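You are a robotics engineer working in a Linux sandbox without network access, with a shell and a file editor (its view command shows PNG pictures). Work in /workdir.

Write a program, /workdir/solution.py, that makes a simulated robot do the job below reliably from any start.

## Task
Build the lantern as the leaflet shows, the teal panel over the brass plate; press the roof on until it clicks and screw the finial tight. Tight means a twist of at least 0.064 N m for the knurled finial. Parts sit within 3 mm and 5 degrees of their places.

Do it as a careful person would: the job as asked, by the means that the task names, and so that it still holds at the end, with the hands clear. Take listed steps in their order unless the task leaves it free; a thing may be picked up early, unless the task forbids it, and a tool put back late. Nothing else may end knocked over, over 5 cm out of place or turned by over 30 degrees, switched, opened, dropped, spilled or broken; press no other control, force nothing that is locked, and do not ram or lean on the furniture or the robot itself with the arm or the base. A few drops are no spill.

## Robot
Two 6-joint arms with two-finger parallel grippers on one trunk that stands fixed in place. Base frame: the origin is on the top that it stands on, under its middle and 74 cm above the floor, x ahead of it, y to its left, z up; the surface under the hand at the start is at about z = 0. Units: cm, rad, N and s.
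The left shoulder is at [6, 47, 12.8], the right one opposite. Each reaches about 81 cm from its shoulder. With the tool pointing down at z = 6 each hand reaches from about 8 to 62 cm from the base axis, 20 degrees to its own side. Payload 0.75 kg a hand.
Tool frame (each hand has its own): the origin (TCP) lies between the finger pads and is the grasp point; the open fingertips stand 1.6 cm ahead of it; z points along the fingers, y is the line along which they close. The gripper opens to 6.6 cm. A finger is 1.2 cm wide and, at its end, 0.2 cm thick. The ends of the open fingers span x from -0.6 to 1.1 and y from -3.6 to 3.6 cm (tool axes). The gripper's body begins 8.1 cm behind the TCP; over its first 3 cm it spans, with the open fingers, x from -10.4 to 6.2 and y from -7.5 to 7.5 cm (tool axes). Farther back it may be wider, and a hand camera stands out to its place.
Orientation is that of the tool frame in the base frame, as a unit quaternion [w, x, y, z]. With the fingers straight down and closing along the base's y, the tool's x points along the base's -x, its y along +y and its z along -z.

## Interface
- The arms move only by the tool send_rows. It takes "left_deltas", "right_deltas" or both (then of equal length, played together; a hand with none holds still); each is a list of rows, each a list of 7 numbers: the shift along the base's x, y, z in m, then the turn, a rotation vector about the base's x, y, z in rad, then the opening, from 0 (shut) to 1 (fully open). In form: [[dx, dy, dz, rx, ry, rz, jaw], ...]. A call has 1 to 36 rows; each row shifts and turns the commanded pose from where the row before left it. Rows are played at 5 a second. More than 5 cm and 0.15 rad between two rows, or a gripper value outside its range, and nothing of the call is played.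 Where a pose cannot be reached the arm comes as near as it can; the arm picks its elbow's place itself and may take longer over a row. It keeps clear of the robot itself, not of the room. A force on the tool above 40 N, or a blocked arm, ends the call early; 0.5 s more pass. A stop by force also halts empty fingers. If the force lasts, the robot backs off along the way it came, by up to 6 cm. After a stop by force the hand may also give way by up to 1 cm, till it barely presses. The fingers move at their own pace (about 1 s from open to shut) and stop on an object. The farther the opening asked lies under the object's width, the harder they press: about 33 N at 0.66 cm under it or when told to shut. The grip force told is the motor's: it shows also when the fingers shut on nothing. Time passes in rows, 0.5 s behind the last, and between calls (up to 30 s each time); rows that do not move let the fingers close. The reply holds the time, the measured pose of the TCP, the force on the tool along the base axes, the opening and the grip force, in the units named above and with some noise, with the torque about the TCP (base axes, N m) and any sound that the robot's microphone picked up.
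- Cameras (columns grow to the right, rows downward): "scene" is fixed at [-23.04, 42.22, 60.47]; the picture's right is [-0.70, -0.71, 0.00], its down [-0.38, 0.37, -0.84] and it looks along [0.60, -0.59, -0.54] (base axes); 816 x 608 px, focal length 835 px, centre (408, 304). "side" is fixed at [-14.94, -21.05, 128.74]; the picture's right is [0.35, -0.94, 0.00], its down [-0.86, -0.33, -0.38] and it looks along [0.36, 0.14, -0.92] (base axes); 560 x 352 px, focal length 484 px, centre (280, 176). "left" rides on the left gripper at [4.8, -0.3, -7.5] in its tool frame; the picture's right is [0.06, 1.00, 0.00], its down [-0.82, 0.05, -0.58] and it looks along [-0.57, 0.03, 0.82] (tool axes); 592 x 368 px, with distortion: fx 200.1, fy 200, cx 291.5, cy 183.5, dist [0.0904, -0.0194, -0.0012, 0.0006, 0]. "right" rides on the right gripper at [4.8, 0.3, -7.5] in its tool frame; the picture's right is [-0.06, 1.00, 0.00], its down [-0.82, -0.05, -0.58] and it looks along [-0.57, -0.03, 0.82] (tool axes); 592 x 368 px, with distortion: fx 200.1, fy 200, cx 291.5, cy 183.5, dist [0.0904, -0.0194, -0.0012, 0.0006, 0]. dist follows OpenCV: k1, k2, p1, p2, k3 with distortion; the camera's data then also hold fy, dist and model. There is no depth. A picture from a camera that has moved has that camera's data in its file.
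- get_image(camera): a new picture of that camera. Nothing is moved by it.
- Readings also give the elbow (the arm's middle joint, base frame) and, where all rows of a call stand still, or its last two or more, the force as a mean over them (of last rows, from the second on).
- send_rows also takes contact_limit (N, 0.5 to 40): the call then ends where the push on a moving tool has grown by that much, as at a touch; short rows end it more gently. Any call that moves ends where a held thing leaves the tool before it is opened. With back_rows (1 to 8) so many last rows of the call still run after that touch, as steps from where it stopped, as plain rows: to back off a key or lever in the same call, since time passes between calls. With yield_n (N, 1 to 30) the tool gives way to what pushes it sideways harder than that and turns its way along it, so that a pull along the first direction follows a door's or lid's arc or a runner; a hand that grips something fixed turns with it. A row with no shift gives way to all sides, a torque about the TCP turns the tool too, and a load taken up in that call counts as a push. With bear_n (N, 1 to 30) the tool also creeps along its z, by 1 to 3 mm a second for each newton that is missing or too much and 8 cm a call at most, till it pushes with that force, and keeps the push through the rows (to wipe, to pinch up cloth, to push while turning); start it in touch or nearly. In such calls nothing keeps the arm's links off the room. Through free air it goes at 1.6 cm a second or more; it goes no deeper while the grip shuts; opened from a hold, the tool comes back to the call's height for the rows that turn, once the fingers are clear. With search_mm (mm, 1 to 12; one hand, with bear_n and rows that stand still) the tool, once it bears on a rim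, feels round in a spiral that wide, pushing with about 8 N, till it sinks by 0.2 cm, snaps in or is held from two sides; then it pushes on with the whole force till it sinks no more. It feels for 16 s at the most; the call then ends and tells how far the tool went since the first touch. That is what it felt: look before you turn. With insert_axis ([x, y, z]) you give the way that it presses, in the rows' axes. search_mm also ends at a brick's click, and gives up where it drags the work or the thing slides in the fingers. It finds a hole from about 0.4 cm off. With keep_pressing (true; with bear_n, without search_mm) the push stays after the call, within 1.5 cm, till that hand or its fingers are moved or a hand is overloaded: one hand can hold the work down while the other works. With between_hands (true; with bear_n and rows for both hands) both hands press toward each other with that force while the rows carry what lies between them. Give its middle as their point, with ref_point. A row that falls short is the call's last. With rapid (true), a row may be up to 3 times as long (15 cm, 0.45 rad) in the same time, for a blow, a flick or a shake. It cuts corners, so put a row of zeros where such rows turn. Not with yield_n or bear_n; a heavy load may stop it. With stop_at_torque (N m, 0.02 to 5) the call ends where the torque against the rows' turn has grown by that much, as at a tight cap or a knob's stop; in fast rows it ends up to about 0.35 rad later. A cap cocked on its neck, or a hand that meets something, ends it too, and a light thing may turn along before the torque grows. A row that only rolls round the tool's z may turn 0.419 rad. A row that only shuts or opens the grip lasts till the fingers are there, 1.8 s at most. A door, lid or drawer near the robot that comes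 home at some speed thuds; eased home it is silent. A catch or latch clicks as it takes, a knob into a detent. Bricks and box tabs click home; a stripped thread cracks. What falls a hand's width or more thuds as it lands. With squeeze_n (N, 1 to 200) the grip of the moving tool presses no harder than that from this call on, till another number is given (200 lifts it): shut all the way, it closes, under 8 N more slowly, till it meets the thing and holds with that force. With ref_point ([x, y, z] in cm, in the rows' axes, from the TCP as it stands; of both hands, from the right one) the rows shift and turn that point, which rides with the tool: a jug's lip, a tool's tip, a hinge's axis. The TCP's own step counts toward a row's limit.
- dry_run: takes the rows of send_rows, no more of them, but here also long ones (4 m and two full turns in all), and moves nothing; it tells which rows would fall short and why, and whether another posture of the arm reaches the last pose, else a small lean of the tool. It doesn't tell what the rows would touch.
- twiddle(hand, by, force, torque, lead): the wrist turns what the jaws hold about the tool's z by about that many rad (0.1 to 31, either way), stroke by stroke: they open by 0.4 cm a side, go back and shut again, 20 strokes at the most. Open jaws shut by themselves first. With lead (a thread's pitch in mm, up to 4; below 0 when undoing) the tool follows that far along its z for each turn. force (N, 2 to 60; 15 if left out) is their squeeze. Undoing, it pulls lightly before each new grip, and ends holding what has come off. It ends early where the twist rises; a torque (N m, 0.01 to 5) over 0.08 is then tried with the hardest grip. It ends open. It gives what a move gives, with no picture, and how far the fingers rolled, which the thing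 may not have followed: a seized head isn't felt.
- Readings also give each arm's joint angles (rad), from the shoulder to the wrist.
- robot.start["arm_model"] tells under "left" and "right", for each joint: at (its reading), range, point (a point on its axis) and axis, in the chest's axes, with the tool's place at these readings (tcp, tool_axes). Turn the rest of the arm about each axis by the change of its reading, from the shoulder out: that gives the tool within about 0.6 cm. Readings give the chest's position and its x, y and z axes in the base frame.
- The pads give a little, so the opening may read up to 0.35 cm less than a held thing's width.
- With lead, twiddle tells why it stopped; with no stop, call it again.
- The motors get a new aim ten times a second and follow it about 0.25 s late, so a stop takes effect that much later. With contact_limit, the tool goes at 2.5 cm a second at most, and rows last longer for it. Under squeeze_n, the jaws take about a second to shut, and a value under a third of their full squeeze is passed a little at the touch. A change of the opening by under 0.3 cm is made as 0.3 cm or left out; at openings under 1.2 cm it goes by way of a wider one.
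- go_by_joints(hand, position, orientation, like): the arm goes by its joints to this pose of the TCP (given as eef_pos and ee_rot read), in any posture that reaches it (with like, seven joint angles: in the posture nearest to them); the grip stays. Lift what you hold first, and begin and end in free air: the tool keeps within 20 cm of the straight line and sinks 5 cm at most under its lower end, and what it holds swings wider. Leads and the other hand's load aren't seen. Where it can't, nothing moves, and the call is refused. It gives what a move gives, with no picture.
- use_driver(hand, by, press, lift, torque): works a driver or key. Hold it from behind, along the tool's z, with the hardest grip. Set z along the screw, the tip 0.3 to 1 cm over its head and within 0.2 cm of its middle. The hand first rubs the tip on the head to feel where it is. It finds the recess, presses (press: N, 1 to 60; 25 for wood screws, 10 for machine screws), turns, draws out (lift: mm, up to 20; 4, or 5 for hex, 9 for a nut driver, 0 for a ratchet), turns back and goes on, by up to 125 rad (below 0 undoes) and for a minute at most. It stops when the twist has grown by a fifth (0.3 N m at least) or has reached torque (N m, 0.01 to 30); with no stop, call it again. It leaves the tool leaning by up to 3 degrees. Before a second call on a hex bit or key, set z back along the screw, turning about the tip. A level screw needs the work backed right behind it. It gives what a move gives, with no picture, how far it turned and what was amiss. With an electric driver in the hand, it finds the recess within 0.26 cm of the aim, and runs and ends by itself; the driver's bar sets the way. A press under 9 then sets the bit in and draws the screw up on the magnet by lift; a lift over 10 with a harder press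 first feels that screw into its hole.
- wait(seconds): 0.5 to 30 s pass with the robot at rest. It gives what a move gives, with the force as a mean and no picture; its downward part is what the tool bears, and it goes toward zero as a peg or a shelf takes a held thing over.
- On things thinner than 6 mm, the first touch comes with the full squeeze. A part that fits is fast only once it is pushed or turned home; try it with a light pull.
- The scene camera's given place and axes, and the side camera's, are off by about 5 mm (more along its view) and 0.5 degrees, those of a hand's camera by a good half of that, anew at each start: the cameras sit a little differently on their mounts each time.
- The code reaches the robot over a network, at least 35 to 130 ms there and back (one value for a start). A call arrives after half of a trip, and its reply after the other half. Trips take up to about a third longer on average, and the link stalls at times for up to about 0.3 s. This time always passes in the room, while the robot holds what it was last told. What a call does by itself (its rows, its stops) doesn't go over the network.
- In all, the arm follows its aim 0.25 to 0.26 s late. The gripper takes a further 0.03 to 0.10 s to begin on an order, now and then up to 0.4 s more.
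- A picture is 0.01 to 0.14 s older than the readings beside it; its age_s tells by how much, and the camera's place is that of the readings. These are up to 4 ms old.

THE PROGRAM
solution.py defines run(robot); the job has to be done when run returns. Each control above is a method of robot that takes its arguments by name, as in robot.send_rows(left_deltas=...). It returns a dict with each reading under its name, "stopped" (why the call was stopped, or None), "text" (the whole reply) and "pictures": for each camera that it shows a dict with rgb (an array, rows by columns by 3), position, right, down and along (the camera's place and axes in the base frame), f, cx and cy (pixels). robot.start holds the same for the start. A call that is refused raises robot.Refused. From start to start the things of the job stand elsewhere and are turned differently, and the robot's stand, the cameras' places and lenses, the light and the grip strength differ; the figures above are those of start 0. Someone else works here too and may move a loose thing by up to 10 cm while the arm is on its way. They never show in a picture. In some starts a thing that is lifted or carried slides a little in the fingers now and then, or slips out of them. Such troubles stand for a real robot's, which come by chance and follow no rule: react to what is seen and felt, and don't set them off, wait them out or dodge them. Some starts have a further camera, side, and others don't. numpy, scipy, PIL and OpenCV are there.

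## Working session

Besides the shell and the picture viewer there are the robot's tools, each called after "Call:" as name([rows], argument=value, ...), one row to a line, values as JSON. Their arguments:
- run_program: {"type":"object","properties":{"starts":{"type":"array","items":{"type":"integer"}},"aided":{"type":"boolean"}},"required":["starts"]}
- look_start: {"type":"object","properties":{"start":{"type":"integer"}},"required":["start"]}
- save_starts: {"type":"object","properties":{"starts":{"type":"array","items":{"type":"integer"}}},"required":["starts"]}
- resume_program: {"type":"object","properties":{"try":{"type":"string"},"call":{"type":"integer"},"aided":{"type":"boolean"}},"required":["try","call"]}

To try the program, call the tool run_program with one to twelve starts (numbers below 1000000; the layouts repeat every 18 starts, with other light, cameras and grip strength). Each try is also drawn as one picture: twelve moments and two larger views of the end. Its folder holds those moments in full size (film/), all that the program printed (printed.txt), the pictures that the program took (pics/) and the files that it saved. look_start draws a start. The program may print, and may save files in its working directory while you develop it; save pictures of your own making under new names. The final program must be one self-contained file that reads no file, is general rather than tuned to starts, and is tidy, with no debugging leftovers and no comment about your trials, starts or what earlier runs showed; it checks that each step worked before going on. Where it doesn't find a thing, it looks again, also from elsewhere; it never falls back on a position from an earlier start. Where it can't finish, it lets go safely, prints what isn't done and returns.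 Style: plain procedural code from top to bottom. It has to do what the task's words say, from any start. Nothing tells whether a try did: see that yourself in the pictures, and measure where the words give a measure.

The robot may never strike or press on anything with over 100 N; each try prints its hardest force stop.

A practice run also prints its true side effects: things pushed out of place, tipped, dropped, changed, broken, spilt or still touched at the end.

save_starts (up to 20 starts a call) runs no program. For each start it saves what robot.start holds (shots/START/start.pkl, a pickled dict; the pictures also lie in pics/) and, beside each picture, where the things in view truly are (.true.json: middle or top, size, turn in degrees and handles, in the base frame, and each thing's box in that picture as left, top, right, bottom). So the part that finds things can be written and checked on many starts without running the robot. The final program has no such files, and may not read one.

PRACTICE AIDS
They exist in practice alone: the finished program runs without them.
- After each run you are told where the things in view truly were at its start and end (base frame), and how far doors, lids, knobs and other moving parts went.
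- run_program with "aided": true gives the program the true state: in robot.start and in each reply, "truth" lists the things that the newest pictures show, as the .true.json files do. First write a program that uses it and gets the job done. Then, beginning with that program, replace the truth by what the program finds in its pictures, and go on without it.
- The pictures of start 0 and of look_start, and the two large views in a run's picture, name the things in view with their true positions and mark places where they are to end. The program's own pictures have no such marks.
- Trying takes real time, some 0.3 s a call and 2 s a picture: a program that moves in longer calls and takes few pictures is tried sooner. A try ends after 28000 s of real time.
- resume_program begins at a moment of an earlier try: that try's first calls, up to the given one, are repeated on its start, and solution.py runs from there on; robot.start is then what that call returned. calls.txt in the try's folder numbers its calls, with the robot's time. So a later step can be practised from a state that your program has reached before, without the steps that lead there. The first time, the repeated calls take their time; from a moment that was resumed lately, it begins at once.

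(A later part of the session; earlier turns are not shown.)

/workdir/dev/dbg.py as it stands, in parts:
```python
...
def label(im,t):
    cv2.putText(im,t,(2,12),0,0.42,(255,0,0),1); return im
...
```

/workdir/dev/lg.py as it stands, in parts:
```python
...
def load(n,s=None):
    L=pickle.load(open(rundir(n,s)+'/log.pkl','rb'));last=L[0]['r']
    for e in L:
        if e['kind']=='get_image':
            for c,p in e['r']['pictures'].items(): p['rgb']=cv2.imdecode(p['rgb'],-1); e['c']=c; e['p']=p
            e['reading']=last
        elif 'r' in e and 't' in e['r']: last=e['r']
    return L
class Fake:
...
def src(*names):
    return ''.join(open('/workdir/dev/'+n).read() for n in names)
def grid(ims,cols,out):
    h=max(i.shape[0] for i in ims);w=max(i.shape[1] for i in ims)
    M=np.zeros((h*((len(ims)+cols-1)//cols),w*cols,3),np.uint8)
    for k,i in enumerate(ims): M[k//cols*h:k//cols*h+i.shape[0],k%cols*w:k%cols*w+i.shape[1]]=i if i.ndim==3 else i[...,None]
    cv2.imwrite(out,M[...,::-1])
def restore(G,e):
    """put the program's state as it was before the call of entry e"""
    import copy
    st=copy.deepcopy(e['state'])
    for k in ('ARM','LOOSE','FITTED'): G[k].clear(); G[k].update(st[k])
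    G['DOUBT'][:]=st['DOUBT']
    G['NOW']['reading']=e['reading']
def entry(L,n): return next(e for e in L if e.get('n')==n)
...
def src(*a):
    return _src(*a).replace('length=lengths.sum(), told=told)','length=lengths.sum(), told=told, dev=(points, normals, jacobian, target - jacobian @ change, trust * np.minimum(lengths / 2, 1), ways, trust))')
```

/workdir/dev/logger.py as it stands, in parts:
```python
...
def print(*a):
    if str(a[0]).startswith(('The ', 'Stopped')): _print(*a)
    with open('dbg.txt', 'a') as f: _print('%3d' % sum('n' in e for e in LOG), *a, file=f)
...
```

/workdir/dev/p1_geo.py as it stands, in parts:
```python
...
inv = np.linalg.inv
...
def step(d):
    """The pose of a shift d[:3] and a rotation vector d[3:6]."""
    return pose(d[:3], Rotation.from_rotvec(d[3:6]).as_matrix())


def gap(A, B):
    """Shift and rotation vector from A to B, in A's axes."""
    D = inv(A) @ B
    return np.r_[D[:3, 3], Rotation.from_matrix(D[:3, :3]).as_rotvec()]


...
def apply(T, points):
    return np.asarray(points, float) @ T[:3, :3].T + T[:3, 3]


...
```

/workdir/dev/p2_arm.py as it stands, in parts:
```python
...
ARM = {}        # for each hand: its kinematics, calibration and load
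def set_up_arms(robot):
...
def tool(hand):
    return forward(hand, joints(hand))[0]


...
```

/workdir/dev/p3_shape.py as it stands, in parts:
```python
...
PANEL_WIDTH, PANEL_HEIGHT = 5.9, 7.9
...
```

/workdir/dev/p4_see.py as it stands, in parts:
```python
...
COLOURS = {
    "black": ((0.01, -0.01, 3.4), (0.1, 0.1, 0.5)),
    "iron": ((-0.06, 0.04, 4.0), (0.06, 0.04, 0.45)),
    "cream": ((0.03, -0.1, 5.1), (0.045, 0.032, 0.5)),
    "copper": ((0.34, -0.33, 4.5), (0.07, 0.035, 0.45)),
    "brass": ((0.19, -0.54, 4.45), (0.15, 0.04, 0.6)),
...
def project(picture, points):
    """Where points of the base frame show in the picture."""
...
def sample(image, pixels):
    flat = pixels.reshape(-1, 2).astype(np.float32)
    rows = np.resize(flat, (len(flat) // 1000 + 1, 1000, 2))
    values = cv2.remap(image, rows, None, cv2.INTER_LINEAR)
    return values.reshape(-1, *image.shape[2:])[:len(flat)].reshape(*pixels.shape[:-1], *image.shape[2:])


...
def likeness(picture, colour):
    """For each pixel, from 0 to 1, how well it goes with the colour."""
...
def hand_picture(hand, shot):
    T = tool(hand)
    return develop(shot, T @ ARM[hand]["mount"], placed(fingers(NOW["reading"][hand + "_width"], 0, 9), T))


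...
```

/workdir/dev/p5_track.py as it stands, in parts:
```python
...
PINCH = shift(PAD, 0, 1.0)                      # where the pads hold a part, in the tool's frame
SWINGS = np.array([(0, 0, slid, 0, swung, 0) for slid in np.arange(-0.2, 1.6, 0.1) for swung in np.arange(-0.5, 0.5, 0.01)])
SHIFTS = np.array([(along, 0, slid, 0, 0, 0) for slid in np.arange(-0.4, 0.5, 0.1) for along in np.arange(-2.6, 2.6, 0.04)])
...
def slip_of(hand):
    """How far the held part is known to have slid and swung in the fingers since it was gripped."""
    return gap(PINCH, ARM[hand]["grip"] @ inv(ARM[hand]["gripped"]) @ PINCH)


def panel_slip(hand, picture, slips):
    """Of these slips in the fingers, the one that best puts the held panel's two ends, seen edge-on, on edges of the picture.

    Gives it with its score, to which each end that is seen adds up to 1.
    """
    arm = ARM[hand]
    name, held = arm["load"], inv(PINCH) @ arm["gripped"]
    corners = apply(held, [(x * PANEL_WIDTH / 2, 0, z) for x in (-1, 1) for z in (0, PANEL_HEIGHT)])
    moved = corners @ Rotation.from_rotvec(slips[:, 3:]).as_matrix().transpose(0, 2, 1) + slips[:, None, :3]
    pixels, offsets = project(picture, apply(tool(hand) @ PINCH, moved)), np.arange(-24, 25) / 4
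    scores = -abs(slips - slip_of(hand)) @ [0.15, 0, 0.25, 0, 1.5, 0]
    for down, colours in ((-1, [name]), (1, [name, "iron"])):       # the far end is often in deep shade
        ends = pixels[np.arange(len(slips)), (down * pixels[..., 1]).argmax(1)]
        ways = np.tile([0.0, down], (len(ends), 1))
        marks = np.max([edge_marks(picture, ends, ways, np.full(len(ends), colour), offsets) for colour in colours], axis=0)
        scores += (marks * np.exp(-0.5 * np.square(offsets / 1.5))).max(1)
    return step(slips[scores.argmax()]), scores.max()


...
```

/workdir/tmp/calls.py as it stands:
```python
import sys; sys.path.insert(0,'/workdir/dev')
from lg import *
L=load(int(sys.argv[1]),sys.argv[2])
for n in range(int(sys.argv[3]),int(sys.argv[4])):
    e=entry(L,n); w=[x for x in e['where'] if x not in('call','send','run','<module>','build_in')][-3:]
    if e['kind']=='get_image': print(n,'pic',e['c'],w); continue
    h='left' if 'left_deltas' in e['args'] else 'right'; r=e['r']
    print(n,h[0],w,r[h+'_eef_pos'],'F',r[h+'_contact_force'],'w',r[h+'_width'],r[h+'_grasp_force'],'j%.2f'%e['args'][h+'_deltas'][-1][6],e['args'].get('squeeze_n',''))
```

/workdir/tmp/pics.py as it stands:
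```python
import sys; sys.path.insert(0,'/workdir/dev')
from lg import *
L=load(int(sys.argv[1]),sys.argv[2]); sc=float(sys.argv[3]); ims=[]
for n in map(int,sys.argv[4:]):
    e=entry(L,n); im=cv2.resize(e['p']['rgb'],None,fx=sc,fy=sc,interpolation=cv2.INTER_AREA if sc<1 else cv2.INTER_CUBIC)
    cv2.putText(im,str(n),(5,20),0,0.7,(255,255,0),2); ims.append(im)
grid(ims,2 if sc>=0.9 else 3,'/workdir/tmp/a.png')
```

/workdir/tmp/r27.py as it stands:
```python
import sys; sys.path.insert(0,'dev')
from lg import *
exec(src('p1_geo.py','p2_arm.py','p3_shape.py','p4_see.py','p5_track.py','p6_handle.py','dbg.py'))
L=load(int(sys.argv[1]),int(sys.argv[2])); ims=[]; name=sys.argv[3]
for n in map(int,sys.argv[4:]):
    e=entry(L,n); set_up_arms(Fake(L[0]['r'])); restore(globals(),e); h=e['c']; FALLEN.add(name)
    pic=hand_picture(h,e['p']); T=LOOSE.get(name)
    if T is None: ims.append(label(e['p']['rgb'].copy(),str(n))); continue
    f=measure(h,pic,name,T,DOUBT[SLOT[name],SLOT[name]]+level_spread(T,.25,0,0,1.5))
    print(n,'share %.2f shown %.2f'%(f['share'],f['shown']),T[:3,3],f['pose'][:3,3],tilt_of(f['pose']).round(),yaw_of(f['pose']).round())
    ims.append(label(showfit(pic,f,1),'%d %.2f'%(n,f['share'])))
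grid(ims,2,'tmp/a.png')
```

```bash
cd /workdir; python tmp/r27.py 85 195 teal 89 91 93 103; sed -i 's/ims.append(label(showfit(pic,f,1)/ims.append(label(showfit(pic,f,1)[:260]/' tmp/r27.py; python tmp/r27.py 85 195 teal 91 93 >/dev/null; cp tmp/a.png tmp/b.png; python tmp/pics.py 85 195 0.66 53 57 59 61 73 78 2>&1 | tail -n 1; python tmp/calls.py 85 195 52 82 | cut -c1-130
```

```text
91 share 0.99 shown 1.00 [13.86 18.03  0.08] [13.9  18.14 -0.01] 90.0 -1.0
93 share 0.99 shown 1.00 [13.89 18.08  0.04] [13.93 18.08  0.02] 90.0 -1.0
103 share 0.99 shown 1.00 [13.91 18.08  0.02] [13.86 18.12 -0.02] 90.0 -2.0
KeyError: 'p'
52 l ['grip_part', 'settle', 'move'] [37.3, 22.84, 6.89] F [-3.3, 2.2, -2.5] w 2.41 0.0 j0.36 
53 l ['grip_part', 'settle', 'move'] [37.46, 23.05, 6.84] F [-5.1, 3.6, -2.9] w 2.41 0.1 j0.36 
54 l ['g', 'grip_part', 'set_opening'] [37.43, 23.0, 6.85] F [-1.1, -0.8, 0.7] w 0.2 32.7 j0.00 200
55 l ['pick_up', 'move'] [37.55, 23.03, 9.19] F [4.5, -2.6, -1.0] w 0.17 32.7 j0.00 
56 l ['fit_panel', 'travel', 'move'] [18.26, 1.95, 17.56] F [1.2, -4.1, 1.3] w 0.17 32.9 j0.00 
57 pic left ['g', 'hover', 'take_picture']
58 l ['hover', 'carry', 'move'] [18.51, 2.04, 16.09] F [-3.6, 6.4, -3.0] w 0.17 32.5 j0.00 
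59 pic left ['g', 'hover', 'take_picture']
60 l ['hover', 'carry', 'move'] [18.52, 2.21, 16.39] F [-4.3, 12.0, -5.9] w 0.17 32.8 j0.00 
61 pic left ['g', 'hover', 'take_picture']
62 l ['hover', 'carry', 'move'] [18.49, 2.06, 16.43] F [-1.0, 6.0, -2.8] w 0.17 33.4 j0.00 
63 pic left ['g', 'hover', 'take_picture']
64 l ['stand_aside', 'travel', 'move'] [13.74, 12.92, 7.97] F [-0.7, -0.1, -0.3] w 0.17 33.3 j0.00 
65 l ['stand_aside', 'carry', 'move'] [14.03, 13.34, 6.63] F [-0.8, -3.2, 15.1] w 0.17 32.9 j0.00 
66 l ['square_panel', 'shift_grip', 'set_opening'] [14.08, 13.24, 6.45] F [-0.2, -2.5, 5.1] w 1.29 0.1 j0.20 200
67 l ['shift_grip', 'settle', 'move'] [14.2, 13.89, 8.32] F [-1.3, -2.8, 0.2] w 1.29 0.1 j0.20 
68 l ['shift_grip', 'settle', 'move'] [14.04, 13.65, 8.06] F [-0.3, -0.8, -3.1] w 1.29 0.1 j0.20 
69 l ['square_panel', 'shift_grip', 'set_opening'] [14.05, 13.61, 8.06] F [1.1, -9.4, 2.1] w 0.17 33.1 j0.00 200
70 l ['square_panel', 'shift_grip', 'set_opening'] [14.07, 13.64, 8.07] F [0.7, -0.2, -2.1] w 1.29 0.0 j0.20 200
71 l ['shift_grip', 'settle', 'move'] [13.95, 13.66, 6.32] F [1.9, -9.5, 0.4] w 1.29 0.1 j0.20 
72 l ['square_panel', 'shift_grip', 'set_opening'] [13.92, 13.66, 6.28] F [0.0, -3.0, -0.1] w 0.17 33.1 j0.00 200
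73 pic left ['fit_panel', 'square_panel', 'take_picture']
74 l ['square_panel', 'shift_grip', 'set_opening'] [13.9, 13.73, 6.31] F [1.1, -1.7, -3.6] w 1.29 0.1 j0.20 200
75 l ['shift_grip', 'settle', 'move'] [14.02, 12.59, 8.04] F [-0.1, 1.9, -2.1] w 1.29 0.2 j0.20 
76 l ['square_panel', 'shift_grip', 'set_opening'] [14.04, 12.61, 8.06] F [-0.7, 3.7, -2.6] w 0.0 25.7 j0.00 200
77 l ['square_panel', 'shift_grip', 'set_opening'] [14.05, 12.63, 8.09] F [-1.1, 4.6, -4.3] w 1.29 0.0 j0.20 200
78 l ['shift_grip', 'settle', 'move'] [13.79, 12.5, 6.51] F [-0.5, -1.1, 1.2] w 1.29 0.0 j0.20 
79 l ['square_panel', 'shift_grip', 'set_opening'] [13.82, 12.49, 6.52] F [0.6, 1.9, 0.9] w 0.0 26.4 j0.00 200
80 l ['fit_panel', 'square_panel', 'set_opening'] [13.84, 12.48, 6.53] F [-0.4, 2.4, 0.0] w 1.29 0.0 j0.20 200
81 l ['fit_panel', 'square_panel', 'move'] [11.71, 12.4, 6.54] F [1.2, -3.7, 0.2] w 1.29 0.1 j0.20 
```

```bash
cd /workdir; cat > tmp/r28.py <<'E'
import sys; sys.path.insert(0,'dev')
from lg import *
exec(src('p1_geo.py','p2_arm.py','p3_shape.py','p4_see.py','p5_track.py','p6_handle.py','dbg.py'))
L=load(int(sys.argv[1]),int(sys.argv[2])); ims=[]
for n in map(int,sys.argv[3:]):
    e=entry(L,n); set_up_arms(Fake(L[0]['r'])); restore(globals(),e); h=e['c']; name=ARM[h]['load']
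    pic=hand_picture(h,e['p']); sq='square_panel' in e.get('stack',e.get('who',''))
    s1,c1=panel_slip(h,pic,SWINGS); s2,c2=panel_slip(h,pic,SHIFTS)
    print(n,'swing',gap(np.eye(4),s1)[[2,4]]*[1,57.3],'%.2f'%c1,'shift',s2[:3,3],'%.2f'%c2)
    im=cv2.resize((255*(pic['lens']['rgb']/255.)**0.7).astype(np.uint8),None,fx=2,fy=2,interpolation=cv2.INTER_CUBIC)
    for s,c in ((s1,(255,0,0)),(s2,(0,0,255)),(np.eye(4),(0,255,0))):
        T=tool(h)@PINCH@s@inv(PINCH)@ARM[h]['gripped']
        for k,u in enumerate(project(pic,apply(T,[(x*PANEL_WIDTH/2,0,z) for x in(-1,1) for z in (0,PANEL_HEIGHT)]))):
            u=(u*2).astype(int); o={(255,0,0):12,(0,0,255):-32,(0,255,0):34}[c]; cv2.line(im,(int(u[0])+o,int(u[1])),(int(u[0])+o+20,int(u[1])),c,1+k%2)
    ims.append(label(im[:640,440:740].copy(),str(n)))
grid(ims,len(ims),'tmp/a.png')
E
python tmp/r28.py 85 195 57 59 63 73; grep -n "PANEL_WIDTH =\|PANEL_WIDTH,\|^PAD\|PAD =" dev/p*.py | head -n 4
```

```text
57 swing [ -0.2  -17.19] 1.09 shift [ 0.   0.  -0.4] 1.54
59 swing [  0.1  -20.05] 1.37 shift [-0.24  0.    0.2 ] 0.49
63 swing [  0.1  -20.05] 1.53 shift [ 0.4  0.  -0.3] 0.05
73 swing [0.   5.73] 0.39 shift [-1.08  0.   -0.3 ] 1.03
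dev/p3_shape.py:4:PAD = 0.35              # the pads' middle along the tool's x
dev/p3_shape.py:7:PANEL_WIDTH, PANEL_HEIGHT = 5.9, 7.9
```

View /workdir/tmp/a.png

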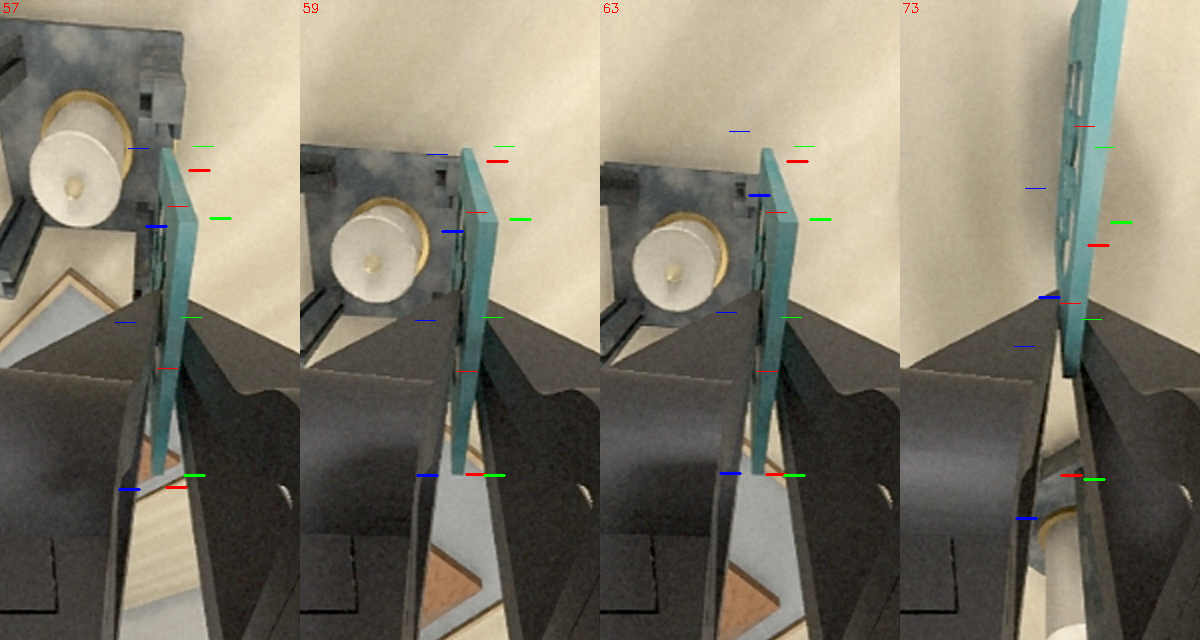

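```bash
cd /workdir
cat > tmp/r29.py <<'E'
import sys; sys.path.insert(0,'dev')
from lg import *
out=[]
def slim(st): return {k:v for k,v in st.items() if k not in('pictures','truth')}
for d in sorted(glob.glob('runs/0[5678]*')):
    r=int(d[5:8])
    if r not in (52,64,70,71,73,77,80,85): continue
    try: L=pickle.load(open(d+'/log.pkl','rb'))
    except Exception: continue
    st=slim(L[0]['r']); last=L[0]['r']
    for e in L:
        if e['kind']=='get_image':
            c,p=list(e['r']['pictures'].items())[0]
            if e['state']['ARM'][c]['load'] in('teal','pink','brown','gold'):
                who=[v for k,v in e.items() if isinstance(v,list) and v and isinstance(v[0],str)]
                out.append((d[5:8]+':'+d[14:],st,dict(n=e['n'],c=c,p=p,reading=last,state=e['state'],sq='square_panel' in who[0][-2:])))
        elif 'r' in e and 't' in e['r']: last=e['r']
pickle.dump(out,open('tmp/heldpics.pkl','wb')); print(len(out),sum(e['sq'] for _,_,e in out))
E
python tmp/r29.py; cat > tmp/r30.py <<'E'
import sys; sys.path.insert(0,'dev')
from lg import *
code=src('p1_geo.py','p2_arm.py','p3_shape.py','p4_see.py','p5_track.py','dbg.py')
A="    return step(slips[scores.argmax()]), scores.max()"
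assert A in code
exec(code.replace(A,'''    rows = np.arange(368.0)
    nominal = project(picture, apply(tool(hand) @ PINCH, corners))
    line = np.c_[np.polyval(np.polyfit(nominal[:, 1], nominal[:, 0], 1), rows), rows]
    like = np.max([likeness(picture, t) for t in (name, "lit " + name) if t in COLOURS], axis=0)
    prof = sample(cv2.dilate(cv2.blur(like, (3, 1)), np.ones((1, 15))), line)
    return scores.astype(np.float32), prof, pixels[..., 1].min(1).astype(np.float32), pixels[..., 1].max(1).astype(np.float32)'''))
R=[]
for d,st,e in pickle.load(open('tmp/heldpics.pkl','rb')):
    e['p']['rgb']=cv2.imdecode(e['p']['rgb'],-1); set_up_arms(Fake(st)); restore(globals(),e); h=e['c']
    R.append((d,e['n'],ARM[h]['load'],e['sq'],slip_of(h),*panel_slip(h,hand_picture(h,e['p']),SHIFTS if e['sq'] else SWINGS)))
pickle.dump((R,SWINGS,SHIFTS),open('tmp/r30.pkl','wb'))
E
time python tmp/r30.py
```

```text
1849 41
real	4m8.972s
user	3m53.918s
sys	0m15.105s
```

```bash
cd /workdir && ls dev && wc -l dev/p*.py && cat dev/p5_track.py
```

```text
base.py
build.sh
dbg.py
e2.py
e3.py
e4.py
e5.py
e6.py
e7.py
final.sh
kin0.py
lg.py
logger.py
p1_geo.py
p2_arm.py
p3_shape.py
p4_see.py
p5_track.py
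p6_handle.py
p7_job.py
resume.py
vis0.py
   99 dev/p1_geo.py
  164 dev/p2_arm.py
   82 dev/p3_shape.py
  197 dev/p4_see.py
  218 dev/p5_track.py
  332 dev/p6_handle.py
  466 dev/p7_job.py
 1558 total
# ---------------------------------------------------------------- keeping track of the arms' errors and of the parts

LOOSE = {}      # the pose of each part that stands by itself
FITTED = {}     # the pose on the frame of each part that is built in
FALLEN = set()  # the parts that have slipped from the fingers, and so may lie anyhow
SLOT = {"left": slice(0, 8), "right": slice(8, 16), **{name: slice(16 + 6 * n, 22 + 6 * n) for n, name in enumerate(SHAPES)}}
DOUBT = np.zeros((16 + 6 * len(SHAPES),) * 2)   # covariance of the joints' offsets, the cameras' tilts and the loose poses
PINCH = shift(PAD, 0, 1.0)                      # where the pads hold a part, in the tool's frame
SWINGS = np.array([(0, 0, slid, 0, swung, 0) for slid in np.arange(-0.2, 1.6, 0.1) for swung in np.arange(-0.5, 0.5, 0.01)])
SHIFTS = np.array([(along, 0, slid, 0, 0, 0) for slid in np.arange(-0.4, 0.5, 0.1) for along in np.arange(-2.6, 2.6, 0.04)])


def start_tracking():
    LOOSE.clear()
    FITTED.clear()
    FALLEN.clear()
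    DOUBT[:] = 0
    for hand in ARM:
        calibrate_camera(hand)
        reach = forward(hand, joints(hand))[1][:3]
        offsets = inv(np.eye(6) / np.radians(3) ** 2 + reach.T @ reach / 0.6 ** 2)     # degrees at the joints, mm at the tool
        DOUBT[SLOT[hand], SLOT[hand]] = block_diag(offsets, np.eye(2) * np.radians(0.35) ** 2)


def level_spread(T, across, up, tilt, yaw):
    """The covariance of the pose T in its own axes, from its spreads along and about the base's."""
    R = block_diag(T[:3, :3], T[:3, :3])
    return R.T @ spread(across, across, up, tilt, yaw) @ R


def fresh_doubt(name, T):
    """How sure the pose of a part is that has just been spotted; the panels lean in their racks."""
    if name in FALLEN:
        return level_spread(T, 1.5, 0.35, 3, 15) if name in ("candle", "finial") else level_spread(T, 1.5, 0.7, 10, 10)
    doubt = spread(1.5, 1.5, 0.04, 0.15, 10)
    if name in PANELS:
        doubt[3, 3] = np.radians(2.5) ** 2
    return doubt


def note_place(name, T):
    LOOSE[name] = T
    DOUBT[SLOT[name]] = DOUBT[:, SLOT[name]] = 0
    DOUBT[SLOT[name], SLOT[name]] = fresh_doubt(name, T)


def solids_of(name):
    """The solids by which a part is seen, in its own frame: the frame by all that is built in, and at last by its roof."""
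    if name == "frame" and "roof" in FITTED:
        return placed(SHAPES["roof"][:1], FITTED["roof"])
    return SHAPES[name] + [body for part, seat in FITTED.items() if name == "frame" for body in placed(SHAPES[part], seat)]


def surroundings(name, held_too=True):
    """The solids of all other parts, where they are believed to be."""
    poses = {**LOOSE, **{part: LOOSE["frame"] @ seat for part, seat in FITTED.items() if name != "frame" or part == "finial"}}
    poses.update({arm["load"]: tool(hand) @ arm["grip"] for hand, arm in ARM.items() if arm["load"] and held_too})
    return [body for part, T in poses.items() if part != name for body in placed(SHAPES[part], T)]


def sensitivity(hand, name, T):
    """How the part's pose as the hand's camera sees it depends on the tracked errors, and the noise of that view."""
    at, jacobian = forward(hand, joints(hand))
    turns = np.c_[jacobian[3:], at[:3, :2]]
    shifts = np.c_[jacobian[:3], np.cross(TIP * at[:3, 2], at[:3, :2].T).T] + np.cross(turns.T, T[:3, 3] - at[:3, 3]).T
    H = np.zeros((6, len(DOUBT)))
    H[:, SLOT[name]] = np.eye(6)
    H[:, SLOT[hand]] = -np.vstack([T[:3, :3].T @ shifts, T[:3, :3].T @ turns])
    by_joint = H[:, SLOT[hand]][:, :6] * np.radians(0.04)
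    floor = spread(0.02, 0.02, 0.03, 0.12, 0.1) if name == "frame" else spread(0.06, 0.06, 0.15, 0.6, 0.5)
    return H, by_joint @ by_joint.T + floor


def measure(hand, picture, name, guess, own_doubt):
    """Fit a loose part in the hand's picture, from a guess with this much doubt beyond the arm's."""
    H, noise = sensitivity(hand, name, guess)
    doubt = H[:, SLOT[hand]] @ DOUBT[SLOT[hand], SLOT[hand]] @ H[:, SLOT[hand]].T + noise + own_doubt
    others = surroundings(name) + (placed(RACK, guess) if name in PANELS and not lies(guess) else [])
    reach = np.sqrt(doubt[0, 0] + doubt[1, 1]) * picture["lens"]["f"] / norm(guess[:3, 3] - picture["pose"][:3, 3])
    found = fit(picture, solids_of(name), guess, doubt, others, np.clip(reach, 4, 12 if name in ("frame", "roof") else 6))
    return dict(found, doubt=doubt)


def learn(hand, picture, name, found):
    """Update the arm's errors and the part's pose from a fit. Gives the pose as the hand now sees it."""
    arm, slot, told = ARM[hand], SLOT[name], found["told"]
    H, noise = sensitivity(hand, name, LOOSE[name])
    moved = gap(LOOSE[name], found["pose"])
    evidence = (told + inv(found["doubt"])) @ moved
    DOUBT[SLOT[hand], SLOT[hand]] += np.diag(np.radians([0.02] * 6 + [0] * 2) ** 2)
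    expected = H @ DOUBT @ H.T + noise
    if evidence @ (moved - np.linalg.solve(told + inv(expected), evidence)) > 12:
        DOUBT[slot, slot] += level_spread(LOOSE[name], 1, 0, 0, 5)
        expected = H @ DOUBT @ H.T + noise
    gain, left = DOUBT @ H.T @ inv(expected), inv(told + inv(expected))
    change = gain @ left @ evidence
    DOUBT[:] -= gain @ (expected - left) @ gain.T
    for side in ARM:
        ARM[side]["offset"] = ARM[side]["offset"] + change[SLOT[side]][:6]
        tilt = step(np.r_[0, 0, 0, change[SLOT[side]][6:], 0])
        ARM[side]["mount"] = shift(z=TIP) @ tilt @ shift(z=-TIP) @ ARM[side]["mount"]
    for part in LOOSE:
        LOOSE[part] = LOOSE[part] @ step(change[SLOT[part]])
    in_camera = inv(picture["pose"]) @ found["pose"]
    picture["pose"] = tool(hand) @ arm["mount"]
    return picture["pose"] @ in_camera


def take_picture(hand):
    return hand_picture(hand, NOW["robot"].get_image(camera=hand)["pictures"][hand])


def follow(hand, picture, name, turned=1.5):
    """The part's pose if the picture shows it about where it was last seen, else None."""
    if name not in LOOSE:
        return None
    T = LOOSE[name]
    found = measure(hand, picture, name, T, DOUBT[SLOT[name], SLOT[name]] + level_spread(T, 0.25, 0, 0, turned))
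    enough = 0.67 if name in ("frame", "roof") else 0.55
    return learn(hand, picture, name, found) if found["share"] > enough and found["shown"] > 0.25 else None


def guesses_of(picture, name):
    """Where the part may be, going by the picture's colours; the frame may also be anywhere around its last place."""
    if name == "frame":
        part, seat = ("roof", FITTED["roof"]) if "roof" in FITTED else (name, np.eye(4))
        guesses = [T @ inv(seat) for T in search(picture, part, shift(z=seat[2, 3]))]
        guesses += [shift(*apply(turn(z=way), (2, 0, 0))) @ LOOSE[name] for way in range(0, 360, 60) if name in LOOSE]
        before = yaw_of(LOOSE.get(name, seat))      # it has four like sides: keep them as they were
        return [T @ turn(z=90 * round((before - yaw_of(T)) / 90)) for T in guesses]
    rests = [shift(z=MAT)]
    if name in FALLEN and name in LYING:
        rests = [raised(resting(name, tilt), MAT / 2) for tilt in (0, LYING[name])]
    if name in FALLEN and name in ("candle", "roof"):       # it may have fallen on the frame
        rests.append(shift(z=FLOOR if name == "candle" else POST_TOP))
    return [T for rest in rests for T in search(picture, name, rest)]


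def upside_down(picture, name, T):
    """Whether the panel's window is arched at what T takes for its foot; there the window's corners have the panel's colour."""
    corners = [[(x, 0, z + dz) for x in (-1.65, -1.45, 1.45, 1.65) for dz in (-0.1, 0.1)] for z in (1.35, PANEL_HEIGHT - 1.35)]
    foot, top = sample(likeness(picture, name), project(picture, apply(T, corners))).mean(1)
    return foot > top


def spot(hand, picture, name):
    """The part's pose if the picture shows it anywhere, else None."""
    fits = [(measure(hand, picture, name, T, fresh_doubt(name, T)), T) for T in guesses_of(picture, name)]
    enough = {"finial": 0.65, "candle": 0.71}.get(name, 0.75)
    fits = [(found, T) for found, T in fits if found["share"] > enough and found["shown"] > 0.55]
    if name in PANELS:      # edge-on, a panel looks like any strip of its colour
        fits = [(found, T) for found, T in fits if abs((inv(found["pose"]) @ picture["pose"])[1, 3]) > 2.5]
    if not fits:
        return None
    found, guess = max(fits, key=lambda pair: pair[0]["share"] + 0.3 * np.log(pair[0]["length"]))
    if name in PANELS and lies(guess) and upside_down(picture, name, found["pose"]):
        over = shift(z=PANEL_HEIGHT) @ turn(y=180)
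        guess = guess @ over
        found = measure(hand, picture, name, guess, fresh_doubt(name, guess))
    turned = np.degrees(world_gap(guess, found["pose"])[5])
    note_place(name, upright(*found["pose"][:2, 3], guess[2, 3], turned) @ pose(rotation=guess[:3, :3]))
    return learn(hand, picture, name, found)


def see(hand, picture, name):
    seen = follow(hand, picture, name)
    return spot(hand, picture, name) if seen is None else seen


def see_seat(picture, name, frame):
    """How far off its seat the picture shows a part that is built in, or None where it doesn't show it."""
    seat = frame @ FITTED[name]
    found = fit(picture, SHAPES[name], seat, spread(0.05, 0.05, 0.3, 0.3, 0.5), surroundings(name), 5)
    return gap(seat, found["pose"])[:3] if found["share"] > 0.45 else None


def slip_of(hand):
    """How far the held part is known to have slid and swung in the fingers since it was gripped."""
    return gap(PINCH, ARM[hand]["grip"] @ inv(ARM[hand]["gripped"]) @ PINCH)


def panel_slip(hand, picture, slips):
    """Of these slips in the fingers, the one that best puts the held panel's two ends, seen edge-on, on edges of the picture.

    Gives it with its score, to which each end that is seen adds up to 1.
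    """
    arm = ARM[hand]
    name, held = arm["load"], inv(PINCH) @ arm["gripped"]
    corners = apply(held, [(x * PANEL_WIDTH / 2, 0, z) for x in (-1, 1) for z in (0, PANEL_HEIGHT)])
    moved = corners @ Rotation.from_rotvec(slips[:, 3:]).as_matrix().transpose(0, 2, 1) + slips[:, None, :3]
    pixels, offsets = project(picture, apply(tool(hand) @ PINCH, moved)), np.arange(-24, 25) / 4
    scores = -abs(slips - slip_of(hand)) @ [0.15, 0, 0.25, 0, 1.5, 0]
    for down, colours in ((-1, [name]), (1, [name, "iron"])):       # the far end is often in deep shade
        ends = pixels[np.arange(len(slips)), (down * pixels[..., 1]).argmax(1)]
        ways = np.tile([0.0, down], (len(ends), 1))
        marks = np.max([edge_marks(picture, ends, ways, np.full(len(ends), colour), offsets) for colour in colours], axis=0)
        scores += (marks * np.exp(-0.5 * np.square(offsets / 1.5))).max(1)
    return step(slips[scores.argmax()]), scores.max()


def see_load(hand, picture):
    """Measure how the held part sits in the fingers, where it may have slid or swung; tells whether it is seen there."""
    arm = ARM[hand]
    name, pinch, held = arm["load"], tool(hand) @ PINCH, inv(PINCH) @ arm["gripped"]
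    if name in PANELS:
        starts = [panel_slip(hand, picture, SWINGS)[0]]
        spreads = [0.03, 0.02, 0.06, 0.4, 0.4, 0.02]
    else:
        starts = [shift(z=slid) for slid in (0, 0.45, 0.9, -0.45)]
        spreads = [0.04, 0.02, 0.2, 0.02, 2, 3 if name == "roof" else 0.02]
    doubt = np.diag(np.r_[spreads[:3], np.radians(spreads[3:])] ** 2)
    fits = [fit(picture, placed(SHAPES[name], held), pinch @ start, doubt, surroundings(name), 3) for start in starts]
    found = max(fits, key=lambda f: f["share"] - 0.06 * norm(gap(pinch, f["pose"])[:3] - slip_of(hand)[:3]))
    if found["share"] > 0.45:
        arm["grip"] = inv(tool(hand)) @ found["pose"] @ held
    return found["share"] > 0.45
```

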